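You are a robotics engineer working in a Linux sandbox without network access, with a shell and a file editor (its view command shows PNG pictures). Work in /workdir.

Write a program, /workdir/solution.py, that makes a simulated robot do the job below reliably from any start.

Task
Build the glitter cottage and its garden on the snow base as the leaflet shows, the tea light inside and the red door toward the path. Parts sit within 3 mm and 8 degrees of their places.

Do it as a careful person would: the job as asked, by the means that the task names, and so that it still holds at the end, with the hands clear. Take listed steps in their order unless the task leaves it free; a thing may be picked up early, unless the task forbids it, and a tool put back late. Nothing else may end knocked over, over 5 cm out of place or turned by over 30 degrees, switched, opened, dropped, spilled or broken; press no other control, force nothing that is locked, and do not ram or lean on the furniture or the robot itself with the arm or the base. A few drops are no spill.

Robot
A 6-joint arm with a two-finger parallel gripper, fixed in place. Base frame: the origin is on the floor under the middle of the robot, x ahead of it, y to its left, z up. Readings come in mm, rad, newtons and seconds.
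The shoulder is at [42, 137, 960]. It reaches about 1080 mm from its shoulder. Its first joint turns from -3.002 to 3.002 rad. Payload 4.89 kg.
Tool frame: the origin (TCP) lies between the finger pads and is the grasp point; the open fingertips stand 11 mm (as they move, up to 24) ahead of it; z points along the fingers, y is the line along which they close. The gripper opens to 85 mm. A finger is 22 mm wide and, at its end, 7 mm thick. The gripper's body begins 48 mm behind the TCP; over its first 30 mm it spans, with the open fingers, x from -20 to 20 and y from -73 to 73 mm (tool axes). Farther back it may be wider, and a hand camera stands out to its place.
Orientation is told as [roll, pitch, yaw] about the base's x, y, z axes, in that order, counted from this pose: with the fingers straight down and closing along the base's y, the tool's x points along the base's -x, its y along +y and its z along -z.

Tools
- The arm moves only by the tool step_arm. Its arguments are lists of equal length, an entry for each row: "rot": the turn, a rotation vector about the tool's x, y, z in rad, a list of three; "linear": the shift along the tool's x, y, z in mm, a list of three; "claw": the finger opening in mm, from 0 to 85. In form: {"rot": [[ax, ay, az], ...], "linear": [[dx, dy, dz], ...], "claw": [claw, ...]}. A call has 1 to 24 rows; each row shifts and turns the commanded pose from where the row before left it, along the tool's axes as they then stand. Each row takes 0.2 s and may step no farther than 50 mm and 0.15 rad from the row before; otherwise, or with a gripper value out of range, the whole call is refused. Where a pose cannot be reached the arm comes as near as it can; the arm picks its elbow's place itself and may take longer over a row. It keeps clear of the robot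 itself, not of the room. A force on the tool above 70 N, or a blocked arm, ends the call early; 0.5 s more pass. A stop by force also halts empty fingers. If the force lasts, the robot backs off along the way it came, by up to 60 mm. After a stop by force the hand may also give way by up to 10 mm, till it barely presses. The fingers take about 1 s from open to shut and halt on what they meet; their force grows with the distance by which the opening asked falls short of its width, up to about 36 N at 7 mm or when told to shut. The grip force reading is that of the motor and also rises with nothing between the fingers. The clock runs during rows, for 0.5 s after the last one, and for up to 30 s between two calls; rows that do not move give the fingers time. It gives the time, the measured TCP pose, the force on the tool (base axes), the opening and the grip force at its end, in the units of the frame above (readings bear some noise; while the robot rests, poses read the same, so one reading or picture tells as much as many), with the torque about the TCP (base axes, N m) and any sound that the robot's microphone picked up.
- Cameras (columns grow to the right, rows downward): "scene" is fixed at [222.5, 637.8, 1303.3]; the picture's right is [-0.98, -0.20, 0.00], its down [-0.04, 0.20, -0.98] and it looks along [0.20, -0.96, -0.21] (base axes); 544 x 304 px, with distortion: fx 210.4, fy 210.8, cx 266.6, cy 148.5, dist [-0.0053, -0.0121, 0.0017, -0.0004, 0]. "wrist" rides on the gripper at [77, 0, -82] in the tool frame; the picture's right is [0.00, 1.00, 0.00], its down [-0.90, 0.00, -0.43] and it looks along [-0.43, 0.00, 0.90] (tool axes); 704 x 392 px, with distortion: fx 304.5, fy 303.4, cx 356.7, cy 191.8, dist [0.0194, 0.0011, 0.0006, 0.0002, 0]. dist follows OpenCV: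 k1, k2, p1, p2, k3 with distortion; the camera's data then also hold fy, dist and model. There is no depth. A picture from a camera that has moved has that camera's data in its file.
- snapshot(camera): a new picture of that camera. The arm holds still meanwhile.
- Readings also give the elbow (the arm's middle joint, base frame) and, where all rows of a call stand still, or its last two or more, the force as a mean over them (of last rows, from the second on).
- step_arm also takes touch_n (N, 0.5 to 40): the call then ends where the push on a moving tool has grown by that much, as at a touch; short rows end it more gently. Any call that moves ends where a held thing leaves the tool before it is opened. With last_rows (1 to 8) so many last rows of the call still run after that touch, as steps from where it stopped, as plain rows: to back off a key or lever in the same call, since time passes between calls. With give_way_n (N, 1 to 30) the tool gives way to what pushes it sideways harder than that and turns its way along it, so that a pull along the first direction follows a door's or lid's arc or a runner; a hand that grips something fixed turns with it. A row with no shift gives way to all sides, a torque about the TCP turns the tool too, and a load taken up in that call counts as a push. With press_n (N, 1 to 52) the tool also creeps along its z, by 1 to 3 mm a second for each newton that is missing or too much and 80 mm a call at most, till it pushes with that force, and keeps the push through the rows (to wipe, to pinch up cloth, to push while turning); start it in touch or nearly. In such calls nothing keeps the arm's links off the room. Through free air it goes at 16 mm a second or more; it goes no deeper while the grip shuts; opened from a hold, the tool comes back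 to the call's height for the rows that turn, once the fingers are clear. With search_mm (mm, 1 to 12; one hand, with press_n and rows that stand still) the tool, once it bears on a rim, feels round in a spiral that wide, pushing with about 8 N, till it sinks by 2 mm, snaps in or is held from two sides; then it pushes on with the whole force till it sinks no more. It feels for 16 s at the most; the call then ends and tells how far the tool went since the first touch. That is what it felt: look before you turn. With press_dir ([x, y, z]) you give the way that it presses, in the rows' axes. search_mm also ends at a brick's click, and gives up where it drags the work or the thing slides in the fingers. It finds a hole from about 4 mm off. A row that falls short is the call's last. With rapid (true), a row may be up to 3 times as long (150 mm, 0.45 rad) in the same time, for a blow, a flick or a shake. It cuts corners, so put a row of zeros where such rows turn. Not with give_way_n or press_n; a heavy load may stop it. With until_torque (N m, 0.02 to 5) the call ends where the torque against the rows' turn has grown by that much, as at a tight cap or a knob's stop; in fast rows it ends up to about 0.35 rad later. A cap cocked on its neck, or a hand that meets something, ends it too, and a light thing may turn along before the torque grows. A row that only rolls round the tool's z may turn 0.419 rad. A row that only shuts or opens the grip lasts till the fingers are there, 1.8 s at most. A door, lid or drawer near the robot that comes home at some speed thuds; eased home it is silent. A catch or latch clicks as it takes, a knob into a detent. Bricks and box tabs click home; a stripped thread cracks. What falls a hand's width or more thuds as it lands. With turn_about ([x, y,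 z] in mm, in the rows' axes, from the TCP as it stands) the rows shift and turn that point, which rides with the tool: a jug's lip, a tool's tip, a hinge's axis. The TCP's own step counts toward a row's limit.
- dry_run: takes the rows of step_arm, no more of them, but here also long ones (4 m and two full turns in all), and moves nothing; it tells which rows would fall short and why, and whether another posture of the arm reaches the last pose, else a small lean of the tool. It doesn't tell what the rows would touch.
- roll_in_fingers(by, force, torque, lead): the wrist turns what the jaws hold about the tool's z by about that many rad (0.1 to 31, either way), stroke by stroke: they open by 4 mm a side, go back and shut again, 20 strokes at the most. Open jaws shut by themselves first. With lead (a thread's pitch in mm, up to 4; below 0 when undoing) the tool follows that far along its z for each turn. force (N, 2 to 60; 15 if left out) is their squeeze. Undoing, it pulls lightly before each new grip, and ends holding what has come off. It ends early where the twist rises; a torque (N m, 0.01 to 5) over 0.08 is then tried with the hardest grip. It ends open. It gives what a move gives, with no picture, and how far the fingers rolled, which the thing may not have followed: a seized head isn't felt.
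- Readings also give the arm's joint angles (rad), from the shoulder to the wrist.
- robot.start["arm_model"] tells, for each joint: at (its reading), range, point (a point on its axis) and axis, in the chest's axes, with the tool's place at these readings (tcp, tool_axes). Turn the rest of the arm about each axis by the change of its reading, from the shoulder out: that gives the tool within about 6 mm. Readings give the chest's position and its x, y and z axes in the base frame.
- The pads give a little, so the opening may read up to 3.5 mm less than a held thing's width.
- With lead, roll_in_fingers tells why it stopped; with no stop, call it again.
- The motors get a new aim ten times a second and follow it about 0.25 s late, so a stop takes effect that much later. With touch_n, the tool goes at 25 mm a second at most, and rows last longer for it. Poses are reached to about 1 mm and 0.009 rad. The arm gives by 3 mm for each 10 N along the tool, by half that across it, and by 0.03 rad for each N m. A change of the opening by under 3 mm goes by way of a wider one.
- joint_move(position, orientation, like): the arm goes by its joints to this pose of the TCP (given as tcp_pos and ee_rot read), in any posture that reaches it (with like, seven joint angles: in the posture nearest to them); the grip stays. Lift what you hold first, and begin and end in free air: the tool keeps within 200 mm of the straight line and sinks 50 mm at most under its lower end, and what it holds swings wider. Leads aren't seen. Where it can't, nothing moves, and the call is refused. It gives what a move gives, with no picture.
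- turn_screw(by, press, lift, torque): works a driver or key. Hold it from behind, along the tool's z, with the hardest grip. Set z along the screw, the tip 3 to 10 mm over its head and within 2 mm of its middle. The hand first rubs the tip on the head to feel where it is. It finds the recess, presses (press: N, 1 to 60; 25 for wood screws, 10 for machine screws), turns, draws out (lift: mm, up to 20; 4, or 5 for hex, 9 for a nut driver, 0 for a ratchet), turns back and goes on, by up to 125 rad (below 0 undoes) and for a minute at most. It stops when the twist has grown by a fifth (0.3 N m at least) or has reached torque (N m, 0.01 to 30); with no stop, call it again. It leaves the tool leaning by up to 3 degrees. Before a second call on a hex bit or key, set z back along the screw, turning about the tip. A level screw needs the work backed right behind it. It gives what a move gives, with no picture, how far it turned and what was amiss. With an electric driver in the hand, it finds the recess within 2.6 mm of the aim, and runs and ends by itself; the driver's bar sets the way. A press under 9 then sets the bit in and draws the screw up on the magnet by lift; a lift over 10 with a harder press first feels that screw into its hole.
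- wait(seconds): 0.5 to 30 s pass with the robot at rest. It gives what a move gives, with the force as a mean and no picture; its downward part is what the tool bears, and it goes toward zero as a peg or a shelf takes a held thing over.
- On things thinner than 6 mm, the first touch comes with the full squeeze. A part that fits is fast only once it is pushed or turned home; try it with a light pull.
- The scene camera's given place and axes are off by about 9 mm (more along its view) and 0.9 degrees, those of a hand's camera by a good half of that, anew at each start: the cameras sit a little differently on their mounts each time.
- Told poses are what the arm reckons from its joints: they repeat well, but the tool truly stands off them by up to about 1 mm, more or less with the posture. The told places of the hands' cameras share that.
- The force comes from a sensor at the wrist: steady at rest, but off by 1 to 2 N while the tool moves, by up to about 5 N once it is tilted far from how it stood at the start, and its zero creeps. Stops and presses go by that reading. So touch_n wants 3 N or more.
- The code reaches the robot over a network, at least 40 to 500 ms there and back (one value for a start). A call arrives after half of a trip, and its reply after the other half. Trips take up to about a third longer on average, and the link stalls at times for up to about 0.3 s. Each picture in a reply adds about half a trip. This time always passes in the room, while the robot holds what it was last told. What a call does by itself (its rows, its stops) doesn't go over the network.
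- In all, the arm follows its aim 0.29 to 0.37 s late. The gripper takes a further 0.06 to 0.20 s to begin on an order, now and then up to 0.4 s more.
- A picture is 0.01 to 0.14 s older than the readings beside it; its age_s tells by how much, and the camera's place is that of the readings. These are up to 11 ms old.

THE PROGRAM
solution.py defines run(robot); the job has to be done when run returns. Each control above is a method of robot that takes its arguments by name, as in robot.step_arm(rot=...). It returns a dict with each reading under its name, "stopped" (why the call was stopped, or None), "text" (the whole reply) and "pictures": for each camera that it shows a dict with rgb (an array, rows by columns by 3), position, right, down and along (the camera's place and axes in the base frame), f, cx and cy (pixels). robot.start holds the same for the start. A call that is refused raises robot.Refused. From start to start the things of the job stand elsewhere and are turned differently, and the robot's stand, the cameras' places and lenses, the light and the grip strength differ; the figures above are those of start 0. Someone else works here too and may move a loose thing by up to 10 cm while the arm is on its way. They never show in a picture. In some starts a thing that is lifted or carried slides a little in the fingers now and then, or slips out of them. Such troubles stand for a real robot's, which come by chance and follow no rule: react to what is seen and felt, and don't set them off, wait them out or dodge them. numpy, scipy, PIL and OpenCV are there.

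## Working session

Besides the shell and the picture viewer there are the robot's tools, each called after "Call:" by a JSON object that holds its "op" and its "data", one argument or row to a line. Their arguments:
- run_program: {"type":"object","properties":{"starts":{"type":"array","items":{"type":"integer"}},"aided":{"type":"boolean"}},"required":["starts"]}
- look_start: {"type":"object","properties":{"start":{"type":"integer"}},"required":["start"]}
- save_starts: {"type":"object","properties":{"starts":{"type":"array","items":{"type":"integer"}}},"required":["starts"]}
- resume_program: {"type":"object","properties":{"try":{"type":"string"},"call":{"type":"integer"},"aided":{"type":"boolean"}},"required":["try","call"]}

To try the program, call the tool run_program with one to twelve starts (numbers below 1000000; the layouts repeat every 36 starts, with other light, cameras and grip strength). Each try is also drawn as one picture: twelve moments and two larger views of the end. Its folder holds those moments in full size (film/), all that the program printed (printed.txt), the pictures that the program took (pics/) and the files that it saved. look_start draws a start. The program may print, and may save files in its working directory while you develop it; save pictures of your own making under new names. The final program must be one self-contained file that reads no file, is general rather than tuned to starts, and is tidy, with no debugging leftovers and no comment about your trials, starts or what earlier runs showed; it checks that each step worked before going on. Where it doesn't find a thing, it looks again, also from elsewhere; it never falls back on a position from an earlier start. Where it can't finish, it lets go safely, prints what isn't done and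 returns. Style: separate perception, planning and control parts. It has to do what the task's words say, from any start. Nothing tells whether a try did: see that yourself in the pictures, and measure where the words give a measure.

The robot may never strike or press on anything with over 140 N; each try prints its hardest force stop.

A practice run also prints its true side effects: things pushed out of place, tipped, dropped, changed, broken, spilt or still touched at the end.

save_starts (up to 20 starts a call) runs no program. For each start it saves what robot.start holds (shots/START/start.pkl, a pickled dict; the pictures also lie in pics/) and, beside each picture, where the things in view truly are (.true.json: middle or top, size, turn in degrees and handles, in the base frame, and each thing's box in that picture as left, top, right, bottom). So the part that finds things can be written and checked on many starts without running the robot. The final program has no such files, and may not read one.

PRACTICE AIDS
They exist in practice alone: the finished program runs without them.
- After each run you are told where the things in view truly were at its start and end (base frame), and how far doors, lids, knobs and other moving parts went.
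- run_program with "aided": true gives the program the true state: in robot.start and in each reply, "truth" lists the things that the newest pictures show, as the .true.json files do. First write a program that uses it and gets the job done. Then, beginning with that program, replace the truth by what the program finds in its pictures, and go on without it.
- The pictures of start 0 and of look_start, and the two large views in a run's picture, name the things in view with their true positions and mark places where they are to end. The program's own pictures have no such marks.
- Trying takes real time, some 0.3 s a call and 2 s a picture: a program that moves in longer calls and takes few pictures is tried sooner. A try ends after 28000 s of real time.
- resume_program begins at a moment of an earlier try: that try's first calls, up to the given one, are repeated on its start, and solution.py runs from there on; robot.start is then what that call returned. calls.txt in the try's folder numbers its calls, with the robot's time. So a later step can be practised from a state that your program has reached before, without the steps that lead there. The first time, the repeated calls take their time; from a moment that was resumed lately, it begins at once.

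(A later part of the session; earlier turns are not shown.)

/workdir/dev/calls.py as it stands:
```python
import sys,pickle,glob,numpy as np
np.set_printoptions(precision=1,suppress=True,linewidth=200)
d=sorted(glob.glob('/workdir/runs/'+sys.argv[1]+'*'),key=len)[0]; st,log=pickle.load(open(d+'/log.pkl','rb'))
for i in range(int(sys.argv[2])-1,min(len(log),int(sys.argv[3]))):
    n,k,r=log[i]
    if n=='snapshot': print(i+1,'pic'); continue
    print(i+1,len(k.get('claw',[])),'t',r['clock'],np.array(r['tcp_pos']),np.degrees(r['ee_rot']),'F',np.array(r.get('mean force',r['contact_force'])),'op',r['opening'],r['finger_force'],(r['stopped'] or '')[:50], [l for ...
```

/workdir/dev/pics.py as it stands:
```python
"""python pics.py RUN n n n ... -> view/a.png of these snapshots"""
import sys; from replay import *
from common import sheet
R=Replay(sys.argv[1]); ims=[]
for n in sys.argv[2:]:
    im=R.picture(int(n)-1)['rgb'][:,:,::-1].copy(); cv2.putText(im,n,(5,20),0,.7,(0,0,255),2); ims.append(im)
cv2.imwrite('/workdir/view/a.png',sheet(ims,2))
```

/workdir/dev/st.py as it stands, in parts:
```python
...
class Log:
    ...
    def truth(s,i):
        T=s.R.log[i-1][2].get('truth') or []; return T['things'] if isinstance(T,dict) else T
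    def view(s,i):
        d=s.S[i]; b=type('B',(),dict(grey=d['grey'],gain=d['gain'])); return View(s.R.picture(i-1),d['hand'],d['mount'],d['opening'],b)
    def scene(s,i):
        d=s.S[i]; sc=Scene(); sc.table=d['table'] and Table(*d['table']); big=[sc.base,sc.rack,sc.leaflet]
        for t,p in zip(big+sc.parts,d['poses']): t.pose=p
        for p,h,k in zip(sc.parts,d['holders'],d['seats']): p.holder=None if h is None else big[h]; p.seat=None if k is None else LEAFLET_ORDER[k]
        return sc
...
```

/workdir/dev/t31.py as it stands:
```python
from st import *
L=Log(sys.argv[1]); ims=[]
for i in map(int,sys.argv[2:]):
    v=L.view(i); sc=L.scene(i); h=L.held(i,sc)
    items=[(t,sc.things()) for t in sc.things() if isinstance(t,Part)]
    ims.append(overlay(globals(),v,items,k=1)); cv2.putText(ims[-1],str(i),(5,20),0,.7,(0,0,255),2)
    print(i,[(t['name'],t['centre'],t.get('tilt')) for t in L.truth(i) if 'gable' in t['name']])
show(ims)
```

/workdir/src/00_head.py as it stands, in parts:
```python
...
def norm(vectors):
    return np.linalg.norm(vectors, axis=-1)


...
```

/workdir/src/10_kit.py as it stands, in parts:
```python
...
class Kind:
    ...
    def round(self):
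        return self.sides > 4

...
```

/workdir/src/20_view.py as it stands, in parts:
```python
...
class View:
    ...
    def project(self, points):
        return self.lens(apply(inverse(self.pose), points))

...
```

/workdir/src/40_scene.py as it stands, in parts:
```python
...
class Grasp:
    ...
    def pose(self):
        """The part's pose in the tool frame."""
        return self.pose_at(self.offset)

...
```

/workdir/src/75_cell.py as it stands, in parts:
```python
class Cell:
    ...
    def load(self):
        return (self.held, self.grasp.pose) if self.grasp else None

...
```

```bash
cd /workdir && cat > dev/t40.py <<'E'
import sys,pickle,glob,numpy as np
np.set_printoptions(precision=0,suppress=True,linewidth=200)
for d in sorted(glob.glob('/workdir/runs/01[4-9]*')+glob.glob('/workdir/runs/0[2-9]*')):
    try: st,log=pickle.load(open(d+'/log.pkl','rb'))
    except Exception: continue
    g=None; n_g=0; hist=[]
    for i,(n,k,r) in enumerate(log):
        if n!='step_arm': continue
        held=r['finger_force']>8 and r['opening']>1
        if 'left the tool' in (r['stopped'] or '') and g is not None:
            p=np.array(r['tcp_pos'])
            path=sum(np.linalg.norm(np.diff(hist+[p],axis=0),axis=1))
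            print(d.split('/')[-1],i+1,'grip#',n_g,'w',g[2],'dt %.1f'%(r['clock']-g[0]),'from',g[1],'d',p-g[1],'path %.0f'%path,'rows',len(k['claw']),r['stopped'][11:17], 'step %.0f'%np.linalg.norm(k['linear'][0]))
        if held and g is None: g=(r['clock'],np.array(r['tcp_pos']),r['opening']); n_g+=1; hist=[]
        if held: hist.append(np.array(r['tcp_pos']))
        if not held: g=None
E
timeout 200 python dev/t40.py
```

```text
014_start1 39 grip# 1 w 35.3 dt 6.3 from [ 490. -853.  783.] d [ 82. 141. 125.] path 215 rows 20 row 14 step 18
014_start8 87 grip# 3 w 25.5 dt 4.3 from [ 839. -141.  788.] d [ -0.   1. 123.] path 123 rows 18 row 8: step 17
014_start9 165 grip# 6 w 13.2 dt 7.1 from [ 759. -229.  820.] d [ 94. 341.  84.] path 381 rows 23 row 22 step 17
017_start16 268 grip# 3 w 2.9 dt 262.0 from [1001.  226.  846.] d [-131.  -39.  199.] path 9346 rows 24 row 16 step 18
017_start16 286 grip# 4 w 2.9 dt 4.5 from [959. 238. 847.] d [ -2. -11.  86.] path 87 rows 18 row 7: step 16
017_start16 639 grip# 8 w 18.0 dt 391.4 from [1027. -302.  819.] d [-131.  120.  264.] path 16373 rows 10 row 10 step 0
017_start8 405 grip# 8 w 2.7 dt 231.5 from [962. 274. 848.] d [-108. -253.  282.] path 8910 rows 9 row 9: step 0
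017_start8 1027 grip# 21 w 2.7 dt 6.1 from [836. 312. 796.] d [ -7. -48. 149.] path 158 rows 24 row 16 step 18
018_start16 95 grip# 1 w 35.1 dt 6.6 from [ 865. -278.  784.] d [ 29. 207.  89.] path 241 rows 24 row 18 step 17
019_start0 228 grip# 6 w 2.8 dt 5.9 from [822. 267. 816.] d [  8. -34. 122.] path 128 rows 16 row 11 step 17
019_start8 679 grip# 15 w 25.1 dt 4.6 from [869. -88. 786.] d [  0.   0. 144.] path 144 rows 24 row 9: step 19
```

```bash
cd /workdir && awk -F'[][]' '$2>=299 && $2<=322' runs/019_start35/notes.txt | cut -c1-200; timeout 60 python dev/calls.py 019_start35 300 322
```

```text
[299]   refit snow base (-0.12 -0.12 -0.24 | -1 1 1) 1.00 391.76
[299]   refit side wall (0.42 0.05 0.20 | -3 3 -3) 0.99 74.44
[299]   seated (0.42 0.05 0.20 | -3 3 -3)
[299] == roof 647.20
[299]   plan roof 1.71 30.00 18 seat
[302]   refit roof (1.01 0.62 1.14 | 3 -0 -4) 0.91 210.99
[302]   odd 0.00
[303]    settled 0 [-0.11 -0.82]
[305]   refit roof (0.02 -0.12 0.18 | 1 0 0) 0.90 404.01
[306]   gripped 17.90 24.00 [ 0.   -0.07 -0.79] (-0.73 0.15 0.68 | 2 -2 7)
[307]   held [ 0.7  -0.01 -0.89 -1.63  0.81 -5.1 ] 0.90
[309]   kept 0.91 slid 0.91 0.10
[309]   held [ 0.72  0.01 -0.94 -1.49  0.93 -4.69] 0.91
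[311]   refit snow base (0.04 -1.13 0.27 | -0 -1 -2) 0.77 79.30
[311]   kept 0.84 slid 0.84 0.26
[311]   held [ 0.86 -0.03 -1.04 -2.38  1.07 -3.57] 0.85
[311]   odd 0.00
[312]    !! stopped in row 7: the force on the tool changed by as much as was asked; the commanded pose now lies on the row's line, as far along as the tool got None
[313] TROUBLE the roof does not go into its place 
[313]   plan roof 3.01 30.05 18 [ 746.46 -316.22  749.68]
[316]   kept 0.86 slid 0.86 0.34
[316]   held [ 0.75  0.06 -0.93 -3.58  2.63 -3.53] 0.86
[316]   odd 0.00
[318]    !! stopped in row 22: the force on the tool changed by as much as was asked; the commanded pose now lies on the row's line, as far along as the tool got None
[321]   refit roof (0.00 0.00 0.00 | 0 0 -0) 0.00 211.34
[321] TROUBLE the roof is not where it was 
300 24 t 653.4 [ 874.4 -339.3  866. ] [  -0.3  -29.9 -100.7] F [-0.5  0.  -0.6] op 30.8 0.0  []
301 1 t 654.4 [ 874.6 -338.9  865.4] [  -0.3  -29.9 -100.7] F [ 0.1 -0.2 -1.1] op 30.8 0.0  []
302 pic
303 2 t 656.1 [ 874.1 -339.7  866.5] [   0.3  -30.  -101.5] F [-0.1 -0.2 -1.3] op 30.8 0.0  []
304 7 t 659.0 [ 874.2 -339.7  820.4] [   0.3  -30.  -101.5] F [-0.2  0.  -1. ] op 30.8 0.0  []
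305 pic
306 3 t 661.3 [ 874.2 -339.7  820.7] [   0.2  -30.  -101.5] F [ 0.  -0.1 -0.8] op 17.9 24.0  []
307 pic
308 6 t 663.9 [ 874.3 -339.8  841.7] [   0.3  -30.  -101.5] F [ 0.1  0.  -1.8] op 17.9 24.5  []
309 pic
310 24 t 670.0 [919.1   2.7 913.9] [  0.5 -30.2  -2.7] F [-0.6  0.4 -1. ] op 17.9 24.1  []
311 pic
312 7 t 672.7 [919.9   3.  896.8] [  0.  -30.   -2.4] F [-0.4  0.  -0.1] op 17.9 24.2 stopped in row 7: the force on the tool changed by []
313 5 t 674.5 [919.9   3.  926.3] [  0.  -30.   -2.4] F [-0.7  0.3 -1.5] op 17.9 24.4  []
314 24 t 680.2 [ 747.6 -309.5  850.6] [  0.3 -30.1 -92.7] F [-0.2 -0.1 -1.7] op 17.9 24.2  []
315 1 t 681.2 [ 747.5 -309.5  850.8] [  0.2 -30.1 -92.7] F [-0.1  0.1 -1.5] op 17.9 24.2  []
316 pic
317 2 t 682.9 [ 746.6 -309.3  842.2] [  0.2 -30.1 -92.7] F [ 0.1 -0.1 -1.4] op 17.9 24.4  []
318 24 t 688.1 [ 746.8 -309.7  820.2] [  0.2 -30.1 -92.7] F [ 0.1  0.  -1.2] op 17.9 24.5 stopped in row 22: the force on the tool changed b []
319 3 t 689.9 [ 746.9 -309.8  820.3] [ -0.3 -29.9 -92.4] F [-0.3 -0.1 -1.2] op 27.0 0.4  []
320 7 t 692.1 [ 746.4 -309.4  865. ] [ -0.3 -29.9 -92.4] F [ 0.1 -0.3 -1.8] op 27.0 0.2  ['heard: thud']
321 pic
322 23 t 698.0 [ 744.3  167.5 1097.8] [-0.2 -6.9 -3.8] F [ 0.2  0.2 -0.5] op 27.0 0.1  []
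```

```bash
cd /workdir && awk -F'[][]' '$2>=440 && $2<=500' runs/019_start24/notes.txt | grep -v "odd\|base \[" | cut -c1-170; timeout 60 python dev/calls.py 019_start24 446 453
```

```text
[441]   refit roof (-1.05 0.39 -0.22 | 2 2 2) 0.92 182.92
[442]    settled 0 [0.16 0.02]
[444]   refit roof (0.14 0.14 0.36 | -0 -1 2) 0.87 378.44
[445]   gripped 18.00 24.70 [ 2.2  -1.1   1.94] (-0.73 -0.06 0.42 | 5 2 3)
[446]   held [ 0.48 -0.33 -0.23 -4.94 -3.69 -3.43] 0.88
[448]   kept 0.89 slid 0.89 0.06
[448]   held [ 0.5  -0.34 -0.26 -5.07 -3.55 -3.51] 0.89
[450]   refit snow base (-0.50 -1.07 0.20 | 2 1 2) 1.00 113.56
[450]   kept 0.83 slid 0.85 0.15
[450]   held [ 0.58 -0.33 -0.24 -5.12 -3.62 -4.33] 0.83
[451]    !! stopped in row 6: the force on the tool changed by as much as was asked; the commanded pose now lies on the row's line, as far along as the tool got None
[452] TROUBLE the roof does not go into its place 
[452]   plan roof 4.06 29.79 18 [ 995.78 -215.67  749.91]
[454]   kept 0.88 slid 0.88 0.15
[454]   held [ 0.52 -0.33 -0.2  -5.52 -2.77 -4.63] 0.88
[456]    !! stopped in row 22: the force on the tool changed by as much as was asked; the commanded pose now lies on the row's line, as far along as the tool got None
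[459]   refit roof (0.18 0.39 0.11 | 4 2 4) 0.90 188.19
[459]   seated (0.18 0.39 0.11 | 4 2 4)
[459]   plan roof 1.69 30.00 18 seat
[461]   refit roof (-0.28 -0.09 -0.05 | -1 0 0) 0.91 190.94
[462]    settled 0 [ 0.35 -0.37]
[464]   refit roof (0.21 0.18 0.37 | -0 -3 0) 0.88 386.39
[465]   gripped 18.00 21.40 [ 2.52 -0.54  2.3 ] (-0.24 -0.52 0.29 | -0 1 -2)
[466]   held [ 0.08 -0.31 -0.17  1.98 -2.3   0.01] 0.88
[468]   kept 0.86 slid 0.87 0.08
[468]   held [ 0.11 -0.31 -0.21  1.65 -2.15 -0.38] 0.87
[470]   refit snow base (0.05 0.12 -0.27 | -0 0 -0) 1.00 108.80
[470]   kept 0.75 slid 0.76 0.23
[470]   held [ 0.2  -0.33 -0.25  0.63 -2.   -1.26] 0.75
[471]    !! stopped in row 7: the force on the tool changed by as much as was asked; the commanded pose now lies on the row's line, as far along as the tool got None
[472] TROUBLE the roof does not go into its place 
[472]   plan roof 4.05 29.88 18 [ 995.78 -215.67  749.91]
[474]   kept 0.87 slid 0.87 1.06
[474]   held [ 0.05 -0.32 -0.2  -1.96  9.06 -2.79] 0.87
[476]    !! stopped in row 21: the force on the tool changed by as much as was asked; the commanded pose now lies on the row's line, as far along as the tool got None
[479]   refit roof (0.19 0.40 0.28 | 3 2 0) 0.90 189.63
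[479]   seated (0.19 0.40 0.28 | 3 2 0)
[479]   plan roof 1.69 30.00 18 seat
[481]   refit roof (-0.11 -0.07 -0.17 | -0 0 -2) 0.91 192.04
[482]    settled 0 [-0.42  0.1 ]
[484]   refit roof (0.10 0.05 -0.03 | -1 -0 -0) 0.88 387.27
[485]   gripped 18.00 26.60 [ 2.91 -0.58  2.43] (-0.09 0.29 -0.09 | 5 -3 2)
[486]   held [ 0.18 -0.32 -0.1  -3.33  3.71 -2.15] 0.88
[488]   kept 0.86 slid 0.87 0.08
[488]   held [ 0.2  -0.32 -0.15 -3.57  3.71 -2.48] 0.86
[490]   refit snow base (0.02 -0.11 0.17 | -0 0 1) 1.00 106.72
[490]   kept 0.82 slid 0.83 0.20
[490]   held [ 0.29 -0.33 -0.13 -4.04  3.84 -3.29] 0.82
[492]   refit snow base (0.07 -0.15 -0.01 | -0 0 -0) 1.00 159.92
[492]   kept 0.73 slid 0.72 0.13
[492]   held [ 0.25 -0.33 -0.12 -3.95  4.4  -2.79] 0.72
[494]    settled 2 [-0.42  0.01]
[495]   refit snow base (-0.00 0.19 0.34 | 0 -0 -0) 0.94 171.17
[495]   kept 0.73 slid 0.73 0.13
[495]   held [ 0.24 -0.33 -0.09 -4.32  4.11 -3.23] 0.74
[495]    settled 0 [-0.27  0.08]
[496]   entry [0. 0.] 4.38 [0. 0. 0.]
[497]   down -0.12 [ 0.1  -0.21  3.91]
[500]   refit snow base (-0.25 -0.04 -0.10 | 1 -0 -0) 1.00 150.42
[500]   refit roof (-0.22 -0.03 -0.09 | 3 -0 0) 0.73 188.83
[500]   seated (-0.22 -0.03 -0.09 | 3 -0 0)
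[500] == green tree 1086.40
[500]   plan green tree 2.08 20.00 25 seat
446 pic
447 6 t 976.8 [1006.7 -208.6  843.1] [ -0.4 -29.8 -56.4] F [ 2.  -0.6  1.1] op 18.0 24.5  []
448 pic
449 22 t 983.1 [842.1 100.1 913.1] [ -0.5 -30.   24.4] F [-3.4 -2.6 -0.7] op 18.0 25.4  []
450 pic
451 6 t 985.9 [842.3  99.4 897.3] [ -0.5 -30.   24.4] F [-3.4 -2.3  0.5] op 18.0 24.5 stopped in row 6: the force on the tool changed by []
452 5 t 988.0 [842.1  99.2 926.9] [ -0.5 -30.1  24.4] F [-3.2 -2.6 -1.4] op 18.0 25.2  []
453 24 t 994.0 [ 993.3 -209.2  852.2] [  0.  -29.8 -65.6] F [ 2.9 -0.3  1.8] op 18.0 25.7  []
```

```bash
cd /workdir/dev && timeout 100 python t31.py 019_start35 311 316 321 302 >/dev/null; timeout 60 python - <<'E'
from st import *
L=Log('019_start35'); sc=L.scene(316); t=sc.table; print(t.pose[:3,3],t.yaw,t.half,t.walled_side,t.wall_gaps)
for i in (302,316,321,323):
    print(i,[(x['name'],x['centre'],x.get('tilt'),x['size']) for x in L.truth(i) if 'roof' in x['name']])
E
```

```text
[948.   -30.   749.68] -2.7755575615628914e-17 [262. 368.] -1.0 [-4.   5.9]
302 [('snowy roof', [873.0, -345.0, 785.0], 0, [110.0, 92.0, 69.0])]
316 [('snowy roof', [748.0, -315.0, 815.0], 0, [110.0, 92.0, 69.0])]
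321 [('snowy roof', [610.0, -337.0, 27.0], 125, [110.0, 92.0, 69.0])]
323 [('snowy roof', [610.0, -337.0, 27.0], 125, [110.0, 92.0, 69.0])]
```

View /workdir/view/a.png

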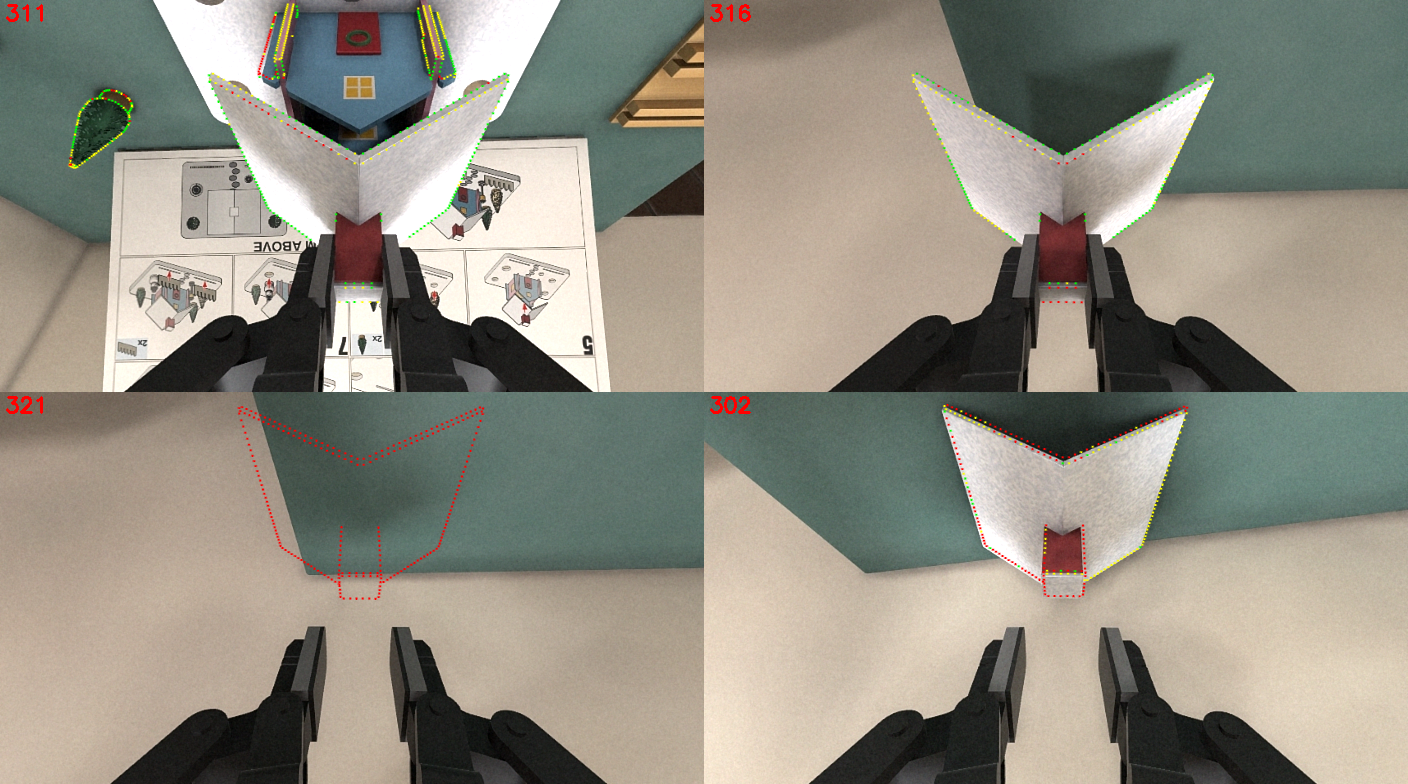

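```bash
cd /workdir/dev && awk -F'[][]' '$2>=345 && $2<=400' ../runs/019_start6/notes.txt | grep -v "hunted\|loose" | cut -c1-150; timeout 60 python - <<'E'
from st import *
L=Log('019_start6')
for i in sorted(L.S):
    if 350<i<500:
        r=[x for x in L.truth(i) if 'roof' in x['name']]
        if r:
            v=L.view(i); p=v.project(np.array([r[0]['centre']]))[0]; print(i,int(norm(v.eye-r[0]['centre'])),p.round(),r[0].get('tilt'),end=' | ')
E
```

```text
[345]   gripped 17.80 15.60 [ 0.26  0.02 -0.1 ] (-0.21 0.22 0.15 | -3 2 1)
[346]   held [ 0.27  0.08 -0.36  1.81 -1.25 -1.01] 0.94
[348]   kept 0.94 slid 0.95 0.04
[348]   held [ 0.28  0.09 -0.38  1.79 -1.26 -1.04] 0.95
[349] DROP roof [955.49  71.44 947.7 ]
[350] TROUBLE the roof was dropped 
[358] base [0.99, 0.99, 0.97, 0.93] [929.08  76.83 763.86]
[358]   shows side wall 0.08 140.97 -0.17 (-0.06 0.09 -1.14 | 4 -0 2)
[358]   shows side wall 0.14 163.03 -0.13 (-0.16 0.18 0.13 | 1 -1 1)
[358]   shows door gable 0.10 251.34 -0.02 (0.26 0.08 -2.42 | -17 -16 -10)
[358]   shows window gable 0.02 237.28 -0.20 (-0.15 -0.27 -1.85 | 24 -16 6)
[358]   shows tea light 0.04 90.31 -0.07 (0.11 -0.11 3.59 | 8 5 0)
[358] leaflet [1063.45   90.76  752.53] (np.float64(0.6904945722508261), np.float64(109533.63407555738))
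[358] rack [907.33 286.83] 0.91 1.35
[358] rack [896.5  285.08] 0.69 0.00
[358] rack [917.88 288.52] 0.56 0.00
[358]   seed tea light [ 750.   -234.    754.95]
[366]   fallen tea light [ 727.22 -285.36  764.86] 145.78 -0.75
[366]   seed tea light [ 750.   -162.    754.95]
[375]   fallen tea light [ 735.91 -211.78  765.89] 100.27 -2.34
[375]   seed tea light [ 750.   -290.    754.95]
[383]   fallen tea light [ 779.85 -319.52  761.92] 131.64 -0.63
[383]   seed window gable [934.    98.   770.95]
[391]   fallen window gable [920.9   74.55 811.49] 6.99 -0.32
[391]   seed window gable [1010.    274.    762.95]
[398]   fallen window gable [1126.    270.14  775.18] 113.77 -0.56
[398]   seed window gable [930.    42.   762.95]
352 429 [220. 193.] 0 | 354 404 [356. 191.] 0 | 356 379 [496. 150.] 0 | 358 350 [516.  88.] 0 | 360 221 [ 906. -354.] 0 | 363 414 [-57. 726.] 0 | 366 341 [880. -79.] 0 | 369 355 [-164.  419.] 0 | 372 313 [872. 170.] 0 | 375 184 [-191. -354.] 0 | 377 222 [-191. -354.] 0 | 380 365 [ 898. -287.] 0 | 383 383 [-193.  741.] 0 | 386 189 [311. 284.] 0 | 388 169 [317. 253.] 0 | 391 223 [364. 309.] 0 | 393 249 [-102.  237.] 0 | 396 241 [833. 217.] 0 | 398 114 [-108. -344.] 0 | 400 186 [407. 295.] 0 | 402 214 [320. 318.] 0 | 405 164 [403. 264.] 0 | 407 188 [311. 280.] 0 | 409 170 [319. 254.] 0 | 412 220 [362. 307.] 0 | 414 186 [407. 297.] 0 | 416 214 [321. 317.] 0 | 419 165 [405. 263.] 0 | 422 176 [436. 253.] 0 | 425 178 [279. 260.] 0 | 428 157 [398. 235.] 0 | 430 246 [-104.  233.] 0 | 433 241 [838. 222.] 0 | 435 113 [ -76. -341.] 0 | 437 187 [337. 302.] 0 | 439 179 [307. 283.] 0 | 442 168 [414. 255.] 0 | 444 309 [719. 429.] 0 | 447 234 [-159.   72.] 0 | 449 365 [106. 359.] 0 | 451 248 [-99. 233.] 0 | 454 241 [833. 223.] 0 | 456 113 [ -74. -341.] 0 | 458 187 [336. 303.]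 0 | 460 181 [308. 283.] 0 | 463 168 [415. 256.] 0 | 465 308 [724. 431.] 0 | 468 233 [-159.   67.] 0 | 470 366 [105. 359.] 0 | 473 169 [437. 300.] 0 | 476 117 [244. 197.] 7 | 479 168 [546. 275.] 7 | 481 241 [493. 199.] 135 | 484 206 [220. 180.] 135 | 487 296 [414. 274.] 135 | 489 283 [303. 377.] 135 | 492 175 [ 475. -164.] 135 | 495 283 [548. 208.] 135 | 497 521 [306. 194.] 135 | 499 479 [419. 169.] 135 | 
```

```bash
cd /workdir/dev && timeout 100 python pics.py 019_start6 354 386 484 487 481 495
```

```text
(no output)
```

View /workdir/view/a.png

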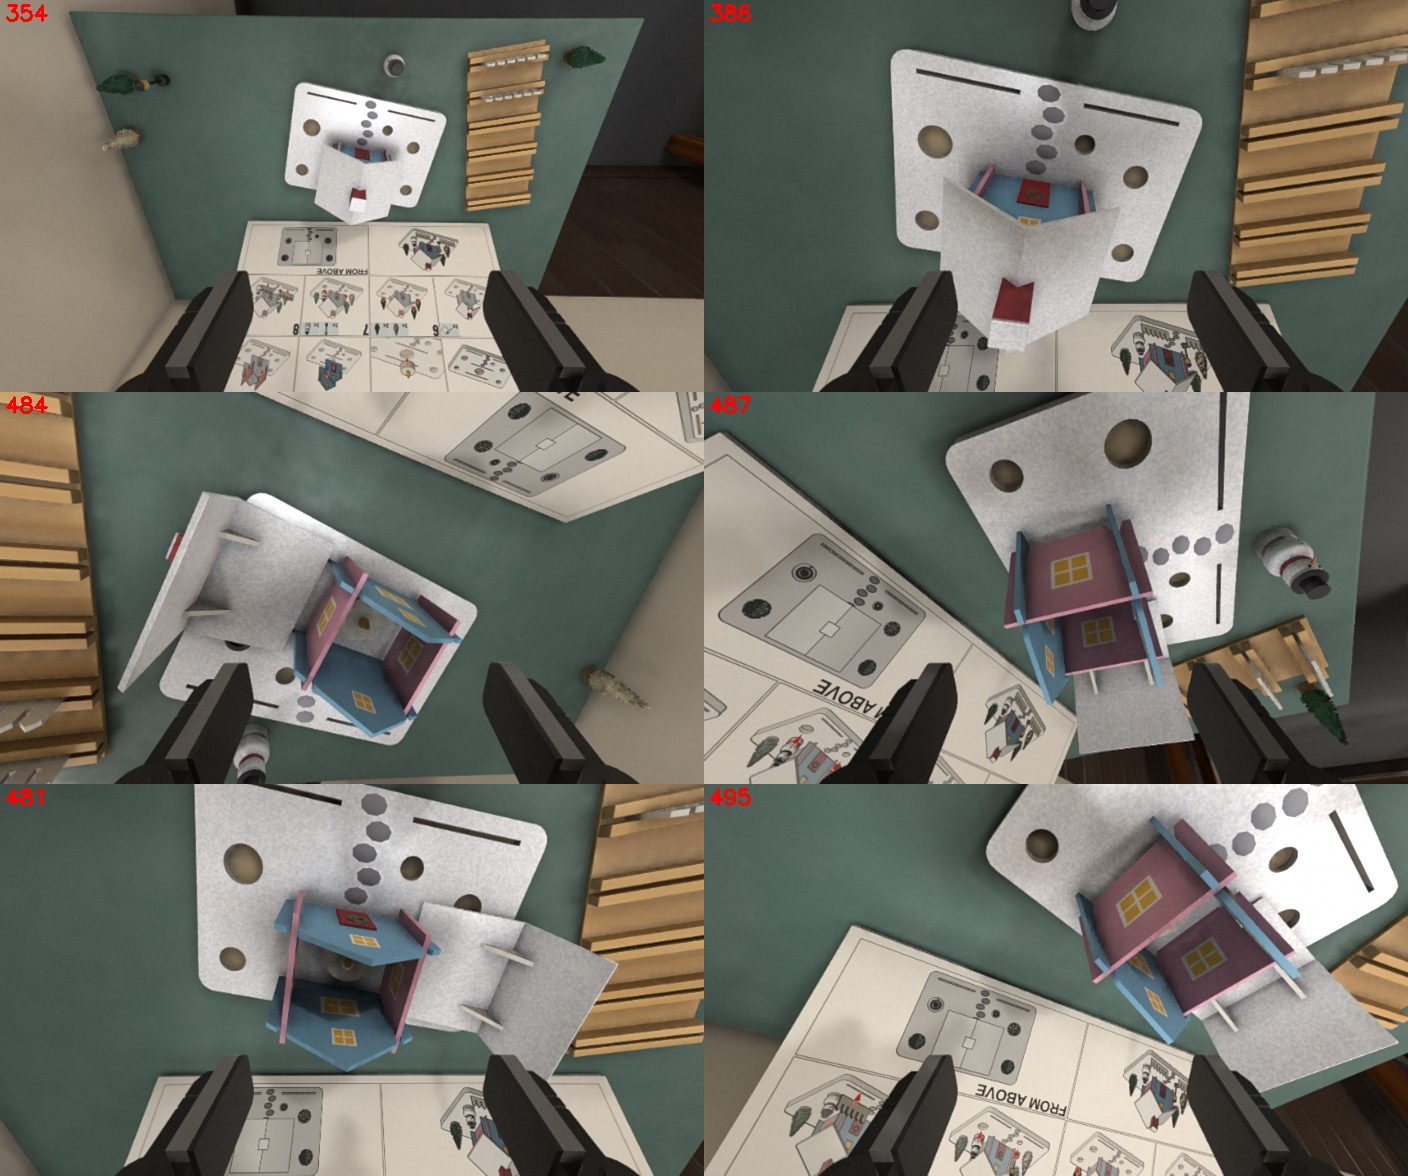

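```bash
cd /workdir/dev && cat ../src/20_view.py | sed -n 1,120p; cat ../src/25_fit.py
```

```text
# =============================================================================
# Perception: pictures
# =============================================================================

# Each colour: log(green / red), log(green / blue), the spread of these, and the range of
# log brightness against the table's.
COLOURS = {
    "table": (0.45, 0.16, 0.07, -1.7, 0.8),
    "white": (0.0, 0.0, 0.06, 0.8, 3.2),
    "snow": (0.0, 0.03, 0.08, -0.8, 2.0),
    "shade": (0.1, 0.08, 0.1, -4.0, 0.6),
    "stone": (0.02, -0.04, 0.06, -0.6, 1.3),
    "socket": (-0.15, 0.3, 0.15, -2.5, 1.0),
    "ivory": (-0.11, 0.22, 0.07, -0.9, 2.5),
    "paper": (-0.07, 0.17, 0.09, 0.5, 2.6),
    "straw": (-0.17, 0.42, 0.07, -0.7, 1.3),
    "wood": (-0.44, 0.76, 0.1, -2.0, 1.0),
    "amber": (-0.6, 1.55, 0.2, -1.3, 1.5),
    "carrot": (-0.85, 0.6, 0.2, -1.6, 0.8),
    "pane": (-0.47, 0.95, 0.35, -1.3, 2.1),
    "fir": (0.85, 0.55, 0.1, -2.6, -0.5),
    "blue": (0.62, -0.26, 0.09, -2.0, 1.8),
    "pink": (-0.81, -0.14, 0.11, -2.0, 1.6),
    "red": (-1.45, 0.0, 0.22, -4.0, -0.2),
    "black": (0.05, 0.03, 0.13, -6.0, -1.0),
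}
USUAL_GREY = (-0.15, 0.17)


def likeness(tones, colour):
    """How well tones (as View.tones gives them) go with a colour, from 0 to 1."""
    u, v, spread, darkest, brightest = np.moveaxis(np.float32(COLOURS[colour] if isinstance(colour, str) else colour), -1, 0)
    brightness = tones[..., 2]
    spread = spread + 0.08 * np.hypot(u, v) + 0.05 * np.maximum(-1 - brightness, 0)
    off = ((tones[..., 0] - u) ** 2 + (tones[..., 1] - v) ** 2) / spread ** 2
    off += (np.maximum(np.maximum(darkest - brightness, brightness - brightest), 0) / 0.2) ** 2
    return 1 / (1 + (off / 4) ** 2)


def told_camera(picture):
    return frame(picture["position"], np.array([picture["right"], picture["down"], picture["along"]]).T)


class View:
    """A picture and where it was taken from. All wrist views share one mount, which calibration refines."""

    def __init__(self, picture, hand=None, mount=None, opening=None, before=None):
        self.hand = told_camera(picture) if hand is None else hand
        self.mount = np.eye(4) if mount is None else mount
        self.opening, self.load = opening, []
        self.light = (picture["rgb"].astype(np.float32) / 255) ** 2.2
        self.size = np.array(self.light.shape[1::-1])
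        self.focal = np.array([picture["f"], picture.get("fy", picture["f"])])
        self.middle = np.array([picture["cx"], picture["cy"]])
        self.distortion = np.array(picture.get("dist", np.zeros(5)), float)
        soft = cv2.GaussianBlur(self.light, (0, 0), 1.2)
        red, green, blue = np.moveaxis(np.log(soft + 0.002), -1, 0)
        hue = np.stack([green - red, green - blue], -1)
        self.grey = before.grey if before else USUAL_GREY if opening is None else np.median(hue[self.fingers(0)], axis=0)
        hue -= self.grey
        self.green = (hue[..., 0] > 0.34) & (hue.sum(-1) > 0.31) & (abs(hue[..., 1]) < 0.3)
        self.gain = before.gain if before else np.full(3, 10, np.float32)
        if self.green.mean() > 0.03:
            table = np.exp([-COLOURS["table"][0], 0, -COLOURS["table"][1]])
            self.gain = np.float32(table / np.median(soft[self.green], axis=0))
        self.tones = self.tone(cv2.GaussianBlur(self.light, (0, 0), 0.7))

    def tone(self, light):
        """Hue (two values) and brightness, on a log scale that the table's colour fixes."""
        red, green, blue = np.moveaxis(np.log(np.maximum(light, 0) * self.gain + 0.015), -1, 0)
        return np.stack([green - red, green - blue, green], -1)

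    @property
    def pose(self):
        return self.hand @ self.mount

    @property
    def eye(self):
        return self.pose[:3, 3]

    def lens(self, local):
        """Pixels of points given in the camera's frame."""
        k1, k2, p1, p2, k3 = self.distortion
        x, y = np.moveaxis(np.clip(local[..., :2] / np.maximum(local[..., 2:], 1e-3), -1.6, 1.6), -1, 0)
        r2 = x * x + y * y
        swell = 1 + r2 * (k1 + r2 * (k2 + r2 * k3))
        return self.middle + self.focal * np.stack([x * swell + 2 * p1 * x * y + p2 * (r2 + 2 * x * x),
                                                    y * swell + 2 * p2 * x * y + p1 * (r2 + 2 * y * y)], -1)

    def project(self, points):
        return self.lens(apply(inverse(self.pose), points))

    def rays(self, pixels):
        """Unit directions through pixels, in the base frame."""
        local = np.c_[(pixels - self.middle) / self.focal, np.ones(len(pixels))]
        for _ in range(3):
            local[:, :2] += (pixels - self.lens(local)) / self.focal
        return unit(local) @ self.pose[:3, :3].T

    def within(self, pixels, margin=1):
        return ((pixels >= margin) & (pixels <= self.size - 1 - margin)).all(-1)

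    @staticmethod
    def read(image, pixels, smooth=cv2.INTER_LINEAR):
        """Values of an image at a two-dimensional array of pixels."""
        return cv2.remap(image, pixels.astype(np.float32), None, smooth, borderMode=cv2.BORDER_REPLICATE)

    def fingers(self, margin=3):
        """Mask of what the fingers hide, and the load: corners of convex pieces, in the tool frame."""
        mask = np.zeros(self.light.shape[:2], np.uint8)
        if self.opening is not None:
            for outline in [piece.corners for piece in fingers_shape(round(self.opening)).pieces] + self.load:
                corners = apply(inverse(self.mount), outline)
                pixels = self.middle + self.focal * corners[:, :2] / np.maximum(corners[:, 2:], 8)
                cv2.fillConvexPoly(mask, cv2.convexHull(pixels.round().astype(np.int32)), 1)
        return cv2.dilate(mask, np.ones((2 * margin + 1,) * 2)) > 0


# =============================================================================
# Perception: fitting shapes to pictures
# =============================================================================

@dataclass(eq=False)
class Thing:
    """A solid and where it was last seen."""
    name: str
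    solid: Solid
    pose: np.ndarray = None

    @property
    def centre(self):
        return apply(self.pose, self.solid.centre)

    @property
    def corners(self):
        return apply(self.pose, self.solid.corners)

    def at(self, pose):
        return Thing(self.name, self.solid, pose)

    def gap(self, others, most=100.0):
        """How near it comes to any of the others."""
        pairs = [pair for other in others for pair in ((self, other), (other, self))
                 if norm(other.centre - self.centre) < other.solid.radius + self.solid.radius + most]
        return min([most] + [a.solid.distance(apply(inverse(a.pose) @ b.pose, b.solid.probes)).min() for a, b in pairs])


def cast(things, eye, rays):
    """For each ray: how far it goes, the number of the thing it meets (-1 for none), and the colour there."""
    depth, which, colour = np.full(len(rays), np.inf), np.full(len(rays), -1), np.full(len(rays), "table", "U8")
    for index, thing in enumerate(things):
        reach, piece = thing.solid.cast(apply(inverse(thing.pose), eye), rays @ thing.pose[:3, :3])
        nearer = reach < depth
        depth[nearer], which[nearer], colour[nearer] = reach[nearer], index, thing.solid.colours[piece[nearer]]
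    return depth, which, colour


def in_sight(view, points):
    """Pixels of points, and whether each is in the picture and clear of the fingers."""
    pixels = view.project(points)
    clear = view.within(pixels, 4)
    columns, rows = pixels[clear].round().astype(int).T
    clear[clear] = ~view.fingers()[rows, columns]
    return pixels, clear


@dataclass
class Edges:
    """Points on a thing's edges, and where a picture shows each across its edge."""
    view: View
    points: np.ndarray
    pixels: np.ndarray
    normals: np.ndarray
    weights: np.ndarray
    found: np.ndarray

    def misfit(self, pose, camera=None):
        local = apply(inverse(self.view.pose if camera is None else camera) @ pose, self.points)
        return ((self.view.lens(local) - self.pixels) * self.normals).sum(1)


def expected_edges(view, thing, others):
    """The visible outlines and creases of a thing: samples, pixel normals, weights, and colours on both sides."""
    points, along, faces, pieces, lengths, bare = thing.solid.rims
    planes = thing.solid.planes
    eye = apply(inverse(thing.pose), view.eye)
    facing = (planes[faces][..., :3] * unit(eye - points)[:, None]).sum(-1)
    normals = planes[faces][..., :3]
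    crease = bare & (facing.min(1) > 0.15) & ((normals[:, 0] * normals[:, 1]).sum(1) < 0.85)
    world = apply(thing.pose, points)
    pixels, clear = in_sight(view, world)
    keep = clear & (crease | (facing[:, 0] * facing[:, 1] < 0))
    points, along, pieces, lengths, normals, crease, world, pixels = (
        column[keep] for column in (points, along, pieces, lengths, normals, crease, world, pixels))

    tangent = view.project(apply(thing.pose, points + 0.1 * along)) - pixels
    across = unit(tangent)[:, ::-1] * [1, -1]
    rise = normals @ thing.pose[2, :3]
    lower = np.where(rise[:, 0] < rise[:, 1], 1, -1)[:, None] * (normals[:, 0] - normals[:, 1])
    middles = np.array([piece.corners.mean(0) for piece in thing.solid.pieces])[pieces]
    outward = np.where(crease[:, None], lower, unit(points - middles))
    across *= np.sign(((view.project(apply(thing.pose, points + 0.1 * outward)) - pixels) * across).sum(1))[:, None]

    rays = np.vstack([unit(world - view.eye), view.rays(pixels - 0.7 * across), view.rays(pixels + 1.2 * across)])
    depth, which, colour = (column.reshape(3, -1) for column in cast([thing] + others, view.eye, rays))
    distance = norm(world - view.eye)
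    seam = (which[2] == 0) & (colour[2] == colour[1]) & (abs(depth[2] - distance) < 4)
    keep = ((depth[0] > distance - 0.25) & (which[1] == 0) & (colour[1] == thing.solid.colours[pieces])
            & (depth[2] > distance - 4) & (crease | ~seam))
    weights = np.minimum(lengths * norm(tangent) * 10 / 4, 1) * np.where(crease, 0.5, 1)
    return (column[keep] for column in (points, pixels, across, weights, colour[1], colour[2], crease))


def trace(view, thing, others, reach):
    """Looks for each expected edge within reach (mm) of its place."""
    points, pixels, across, weights, inside, outside, crease = expected_edges(view, thing, others)
    if not len(points):
        return Edges(view, points, pixels, across, weights, np.zeros(0, bool))
    reach = max(1.5, reach * view.focal[0] / norm(thing.centre - view.eye))
    offsets = np.arange(-np.ceil(reach) - 3, np.ceil(reach) + 3.1, 0.5)
    light = view.read(view.light, pixels[:, None] + offsets[:, None] * across[:, None], cv2.INTER_CUBIC)
    sideways = across[:, None, ::-1] * [1, -1]
    for side in (-0.8, 0.8):
        light += view.read(view.light, pixels[:, None] + offsets[:, None] * across[:, None] + side * sideways,
                           cv2.INTER_CUBIC)
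    light /= 3
    smooth = ndimage.uniform_filter1d(light, 3, axis=1)
    before, after, offsets = smooth[:, :-8], smooth[:, 8:], offsets[4:-4]

    # The step between the two sides, weighed by the noise in each channel, is steepest on the edge.
    step = unit((after - before) / (after + before + 0.01))
    slope = light[:, 2:] - light[:, :-2]
    left, steep, right = ((slope[:, 3 + k:slope.shape[1] - 3 + k] * step).sum(-1) for k in (-1, 0, 1))
    peak = (steep >= left) & (steep > right) & (steep > 0) & (abs(offsets) <= reach)
    before, after = view.tone(before), view.tone(after)
    contrast = norm((after - before) * [2, 2, 1])
    inner, outer = (np.array([COLOURS[name] for name in names])[:, None] for names in (inside, outside))
    fitting = (0.1 + likeness(before, inner)) * (0.3 + likeness(after, outer))
    fitting *= np.where(crease[:, None] & (after[..., 2] > before[..., 2]), 0.3, 1)
    merit = peak * (contrast > 0.15) * contrast / (contrast + 0.5) * fitting / (1 + 0.5 * (offsets / reach) ** 2)
    best = np.arange(len(points)), merit.argmax(1)
    fraction = 0.5 * (left - right)[best] / np.minimum((left - 2 * steep + right)[best], -1e-9)
    shift = offsets[best[1]] + 0.5 * np.clip(fraction, -0.5, 0.5)
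    return Edges(view, points, pixels + shift[:, None] * across, across, weights, merit[best] > 0.06)


def adjust(misfit, weights, spread, scale, start):
    """Parameters with these spreads about zero that make the misfits (pixels) small, outliers aside."""
    values = start.copy()
    for _ in range(6):
        errors = misfit(values)
        slopes = np.stack([(misfit(values + step) - errors) / 1e-4 for step in 1e-4 * np.eye(len(values))], 1)
        trust = weights / (1 + (errors / scale) ** 2) ** 2 / (0.6 * scale) ** 2
        stiffness = slopes.T @ (slopes * trust[:, None]) + np.diag(1 / spread ** 2)
        values -= np.linalg.solve(stiffness, slopes.T @ (trust * errors) + values / spread ** 2)
    return values


@dataclass
class Fit:
    pose: np.ndarray
    support: float
    amount: float


def fit(thing, views, others, spread, reach=6.0, pivot=None):
    """Moves a thing, by about spread along and around the pivot's axes, till its edges lie on the pictures'."""
    pivot = thing.pose if pivot is None else pivot
    others = [other for other in others if other is not thing]
    spread, values = np.array(spread, float), np.zeros(6)

    def moved(six):
        return pivot @ nudge(six) @ inverse(pivot) @ thing.pose

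    for span in [span for span in (reach, reach * 0.7, reach * 0.45, reach * 0.25) if span > 1] + [1.0, 0.7]:
        traces = [trace(view, thing.at(moved(values)), others, span) for view in views]
        weights = np.concatenate([edges.weights * edges.found for edges in traces])

        def misfit(six):
            return np.concatenate([edges.misfit(moved(six)) for edges in traces])

        values = adjust(misfit, weights, spread, 0.7 * span + 0.1, values)
    amount = sum(edges.weights.sum() for edges in traces)
    return Fit(moved(values), weights @ (abs(misfit(values)) < 1) / max(amount, 1), amount)


def slide_of_plate(view, plate, pivot):
    """How a plate that is seen edge-on has slid in its own plane, about a pivot (both in its frame).

    The bearings of its ends and corners are compared with the colours and steps along its rim.
    Gives the shift and turn, and how much better they go with the picture than no slide does.
    """
    solid, eye = plate.solid, apply(inverse(plate.pose), view.eye) * [1, 0, 1]
    ahead = unit(pivot - eye)
    aside = np.cross([0, 1, 0], ahead)
    bearings = np.arange(-1.3, 1.3, 0.5 / view.focal[0])
    rays = np.outer(np.cos(bearings), ahead) + np.outer(np.sin(bearings), aside)
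    depth = solid.cast(eye, rays)[0]
    depth = np.interp(bearings, bearings[np.isfinite(depth)], depth[np.isfinite(depth)])
    pixels = view.project(apply(plate.pose, eye + rays * depth[:, None]))
    tones = view.read(view.tones, pixels[None])[0]
    lit = np.clip((tones[:, 2] + 2.2) / 0.8, 0, 1) * view.within(pixels, 3)
    extent = np.cumsum((likeness(tones, solid.colours[0]) - 0.35) * lit) / 2
    step = norm(ndimage.gaussian_filter1d(tones * [2, 2, 1], 2, axis=0, order=1))
    grain = np.average(np.minimum(step, 0.02), weights=lit + 1e-6)
    step = 6 * lit * np.maximum(step / (step + 2 * grain) - 0.35, -0.1)

    slides = np.stack(np.meshgrid(np.arange(-6, 6.1, 0.5), 0, np.arange(-28, 2.1, 0.5), 0, np.linspace(-0.3, 0.3, 31), 0), -1)
    slides = slides.reshape(-1, 6)
    corners = (solid.outline - pivot) @ turn(slides[:, 3:]).transpose(0, 2, 1) + slides[:, None, :3] + pivot - eye
    corners = np.arctan2(corners @ aside, corners @ ahead)
    visible = solid.cast(eye, unit(solid.outline - eye))[0] > norm(solid.outline - eye) - 0.5
    score = (np.interp(corners.max(1), bearings, extent) - np.interp(corners.min(1), bearings, extent)
             + np.interp(corners[:, visible], bearings, step).sum(1) - abs(slides) @ [1, 0, 0.2, 0, 40, 0])
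    return slides[score.argmax()], score.max() - score[norm(slides * [1, 0, 1, 0, 40, 0]) < 1.1].max()


def calibrate(base, views, poses):
    """Refines the camera's mount, which the views share, till the poses in which they show the base agree."""
    mount, start = views[0].mount.copy(), base.pose
    spread, values = np.array([6, 6, 6, 0.012, 0.012, 0.012, 20, 20, 20, 0.002, 0.002, 0.1]), np.zeros(12)
    traces = [trace(view, base.at(pose), [], 1.0) for view, pose in zip(views, poses)]
    weights = np.concatenate([edges.weights * edges.found * (abs(edges.misfit(pose)) < 0.7)
                              for edges, pose in zip(traces, poses)])

    def misfit(twelve):
        return np.concatenate([edges.misfit(start @ nudge(twelve[6:]), edges.view.hand @ mount @ nudge(twelve[:6]))
                               for edges in traces])

    for scale in (40, 10, 2, 0.8):
        values = adjust(misfit, weights, spread, scale, values)
    views[0].mount[:] = mount @ nudge(values[:6])
    base.pose = start @ nudge(values[6:])
    return weights @ (abs(misfit(values)) < 1) / max(sum(edges.weights.sum() for edges in traces), 1)
```

```bash
cd /workdir && awk -F'[][]' '$2>=165 && $2<=271' runs/019_start8/notes.txt | grep -v "odd\|base \[" | cut -c1-130 | head -90
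```

```text
[165]   entry [0. 0.] 8.63 [-0.21 -0.13  0.74]
[166]   down -0.79 [-0.02 -0.04  2.19]
[169]   refit rack (-0.33 -0.08 0.02 | -0 -1 2) 0.94 333.03
[169]   refit window gable (0.59 -1.28 0.18 | 26 -1 17) 0.90 105.26
[169]   seated (0.59 -1.28 0.18 | 26 -1 17)
[169]   plan window gable 1.95 40.00 3 seat
[171]   refit rack (0.32 -0.11 0.20 | -0 0 -3) 0.91 112.94
[171]   refit window gable (-0.36 1.19 0.19 | 10 -0 -14) 0.94 85.79
[172]    settled 0 [0.17 0.23]
[174]   refit window gable (0.25 0.39 -0.02 | 4 -1 -3) 0.92 215.53
[175]   gripped 2.70 23.70 [ 0.01  1.1  -1.82] (-0.47 -0.42 -0.17 | -6 -3 0)
[176]   held [ 0.57  0.18  0.37  2.38 -2.45  0.84] 0.83
[178]   rim [ 0.  -1.5  0. ] 3.67
[178]   SLID [ 1.04  0.18  1.35  2.38 -5.55  0.84]
[178]   held [ 1.85  0.28  1.43 -3.44  0.56 -0.19] 0.81
[178]   refit rack (0.30 -0.62 0.30 | -0 0 4) 0.94 150.86
[180]   refit snow base (-0.30 -0.60 1.20 | -2 -7 1) 1.00 348.31
[180]   rim [-1.    0.5  -0.02] 0.20
[180]   held [ 1.82  0.15  1.52 -4.86  1.35  1.01] 0.94
[182]   refit snow base (-0.03 0.10 0.05 | -0 1 -0) 1.00 357.32
[182]   rim [-0.5 -0.5  0. ] 0.00
[182]   held [ 1.69  0.15  1.45 -4.87  4.84  1.61] 0.85
[184]    settled 2 [-0.29 -0.  ]
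[185]   refit snow base (-0.04 0.20 0.13 | -0 0 -0) 1.00 356.18
[185]   rim [-1.    0.5  -0.02] 0.85
[185]   held [ 1.41  0.18  1.34 -4.69 10.81  1.37] 0.88
[186]    settled 1 [-0.14 -0.02]
[188]   entry [0. 0.] 8.20 [0.34 0.07 1.7 ]
[189]    !! stopped in row 5: the force on the tool changed by as much as was asked; the commanded pose now lies on the row's line
[189]   down 8.09 [0.53 0.47 0.96]
[189]   JAM
[191]   refit snow base (-0.04 -0.04 -0.04 | -1 -0 0) 1.00 357.06
[191]   rim [0. 0. 0.] 0.00
[191]   held [ 2.03  0.15  1.68 -5.24 -2.47  1.14] 0.90
[196]    settled 5 [-0.05 -0.09]
[197]   refit snow base (0.09 -0.01 -0.16 | 1 1 -0) 1.00 368.68
[197]   rim [-1.    0.5  -0.02] 0.00
[197]   held [ 1.52  0.17  1.36 -4.28  8.43  1.46] 0.82
[197]    settled 0 [ 0.05 -0.08]
[199]   entry [0. 0.] 8.28 [-0.14 -0.13  2.12]
[200]    !! stopped in row 5: the force on the tool changed by as much as was asked; the commanded pose now lies on the row's line
[200]   down 8.27 [ 0.19 -0.26  1.61]
[200]   JAM
[202]   refit snow base (-0.00 -0.10 0.09 | -1 -1 0) 1.00 353.63
[202]   rim [-1.    0.5  -0.02] 0.05
[202]   held [ 1.69  0.17  1.48 -5.15  4.96  1.26] 0.88
[207]    settled 5 [0.02 0.01]
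[208]   refit snow base (-0.13 -0.00 -0.11 | 1 1 -0) 0.99 383.59
[208]   rim [0. 0. 0.] 0.00
[208]   held [ 1.51  0.19  1.37 -3.71  8.12  0.77] 0.74
[208]    settled 0 [-0.11  0.  ]
[210]   entry [0.  0.4] 8.31 [0.72 0.31 2.61]
[210]   JAM
[212]   refit snow base (-0.11 0.13 0.10 | -1 -0 -0) 1.00 363.57
[212]   rim [-1.    0.5  -0.02] 0.51
[212]   held [ 1.71  0.16  1.47 -4.78  4.34  1.38] 0.81
[224]    settled 12 [-0.12  0.12]
[225]   refit snow base (0.15 -0.15 -0.07 | -0 -0 0) 1.00 355.73
[225]   rim [-1.    0.5  -0.02] 0.01
[225]   held [ 1.74  0.17  1.44 -4.35  3.54  1.08] 0.88
[225]    settled 0 [ 0.05 -0.01]
[227]   entry [ 0.  -0.4] 8.51 [ 0.36 -0.63  1.82]
[228]    !! stopped in row 5: the force on the tool changed by as much as was asked; the commanded pose now lies on the row's line
[228]   down 8.50 [ 0.29 -0.68  1.38]
[228]   JAM
[230]   refit snow base (0.00 -0.10 0.17 | 1 -0 0) 1.00 355.66
[230]   rim [0. 0. 0.] 0.00
[230]   held [ 1.77  0.15  1.5  -4.42  3.06  1.44] 0.89
[234]    settled 4 [0.29 0.07]
[235]   refit snow base (0.09 0.12 -0.05 | 0 0 -0) 1.00 356.50
[235]   rim [-1.    0.5  -0.02] 0.06
[235]   held [ 1.75  0.16  1.49 -4.93  3.54  1.24] 0.89
[238]    settled 3 [0.08 0.1 ]
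[240]   entry [0.6 0. ] 8.14 [ 0.3  -0.87  2.52]
[240]   JAM
[242]   refit snow base (-0.25 0.24 0.08 | -0 1 -0) 1.00 357.26
[242]   rim [0. 0. 0.] 0.00
[242]   held [ 2.21  0.17  1.75 -4.59 -6.19  0.71] 0.91
[244]    settled 2 [0.03 0.07]
[245]   refit snow base (0.18 -0.21 -0.15 | 0 -0 0) 0.98 371.64
[245]   rim [-0.5 -0.5  0. ] 0.00
[245]   held [ 1.7   0.17  1.44 -4.43  4.25  1.03] 0.76
[249]    settled 4 [ 0.22 -0.02]
[251]   entry [-0.6  0. ] 7.64 [1.04 0.03 2.9 ]
[251]   JAM
[253]   refit snow base (0.17 -0.21 0.20 | -1 -1 1) 1.00 353.99
[253]   rim [0. 0. 0.] 0.00
[253]   held [ 1.68  0.15  1.49 -5.3   5.12  1.29] 0.89
[258]    settled 5 [ 0.17 -0.07]
[259]   refit snow base (-0.11 0.05 -0.01 | -0 1 -0) 1.00 385.33
```

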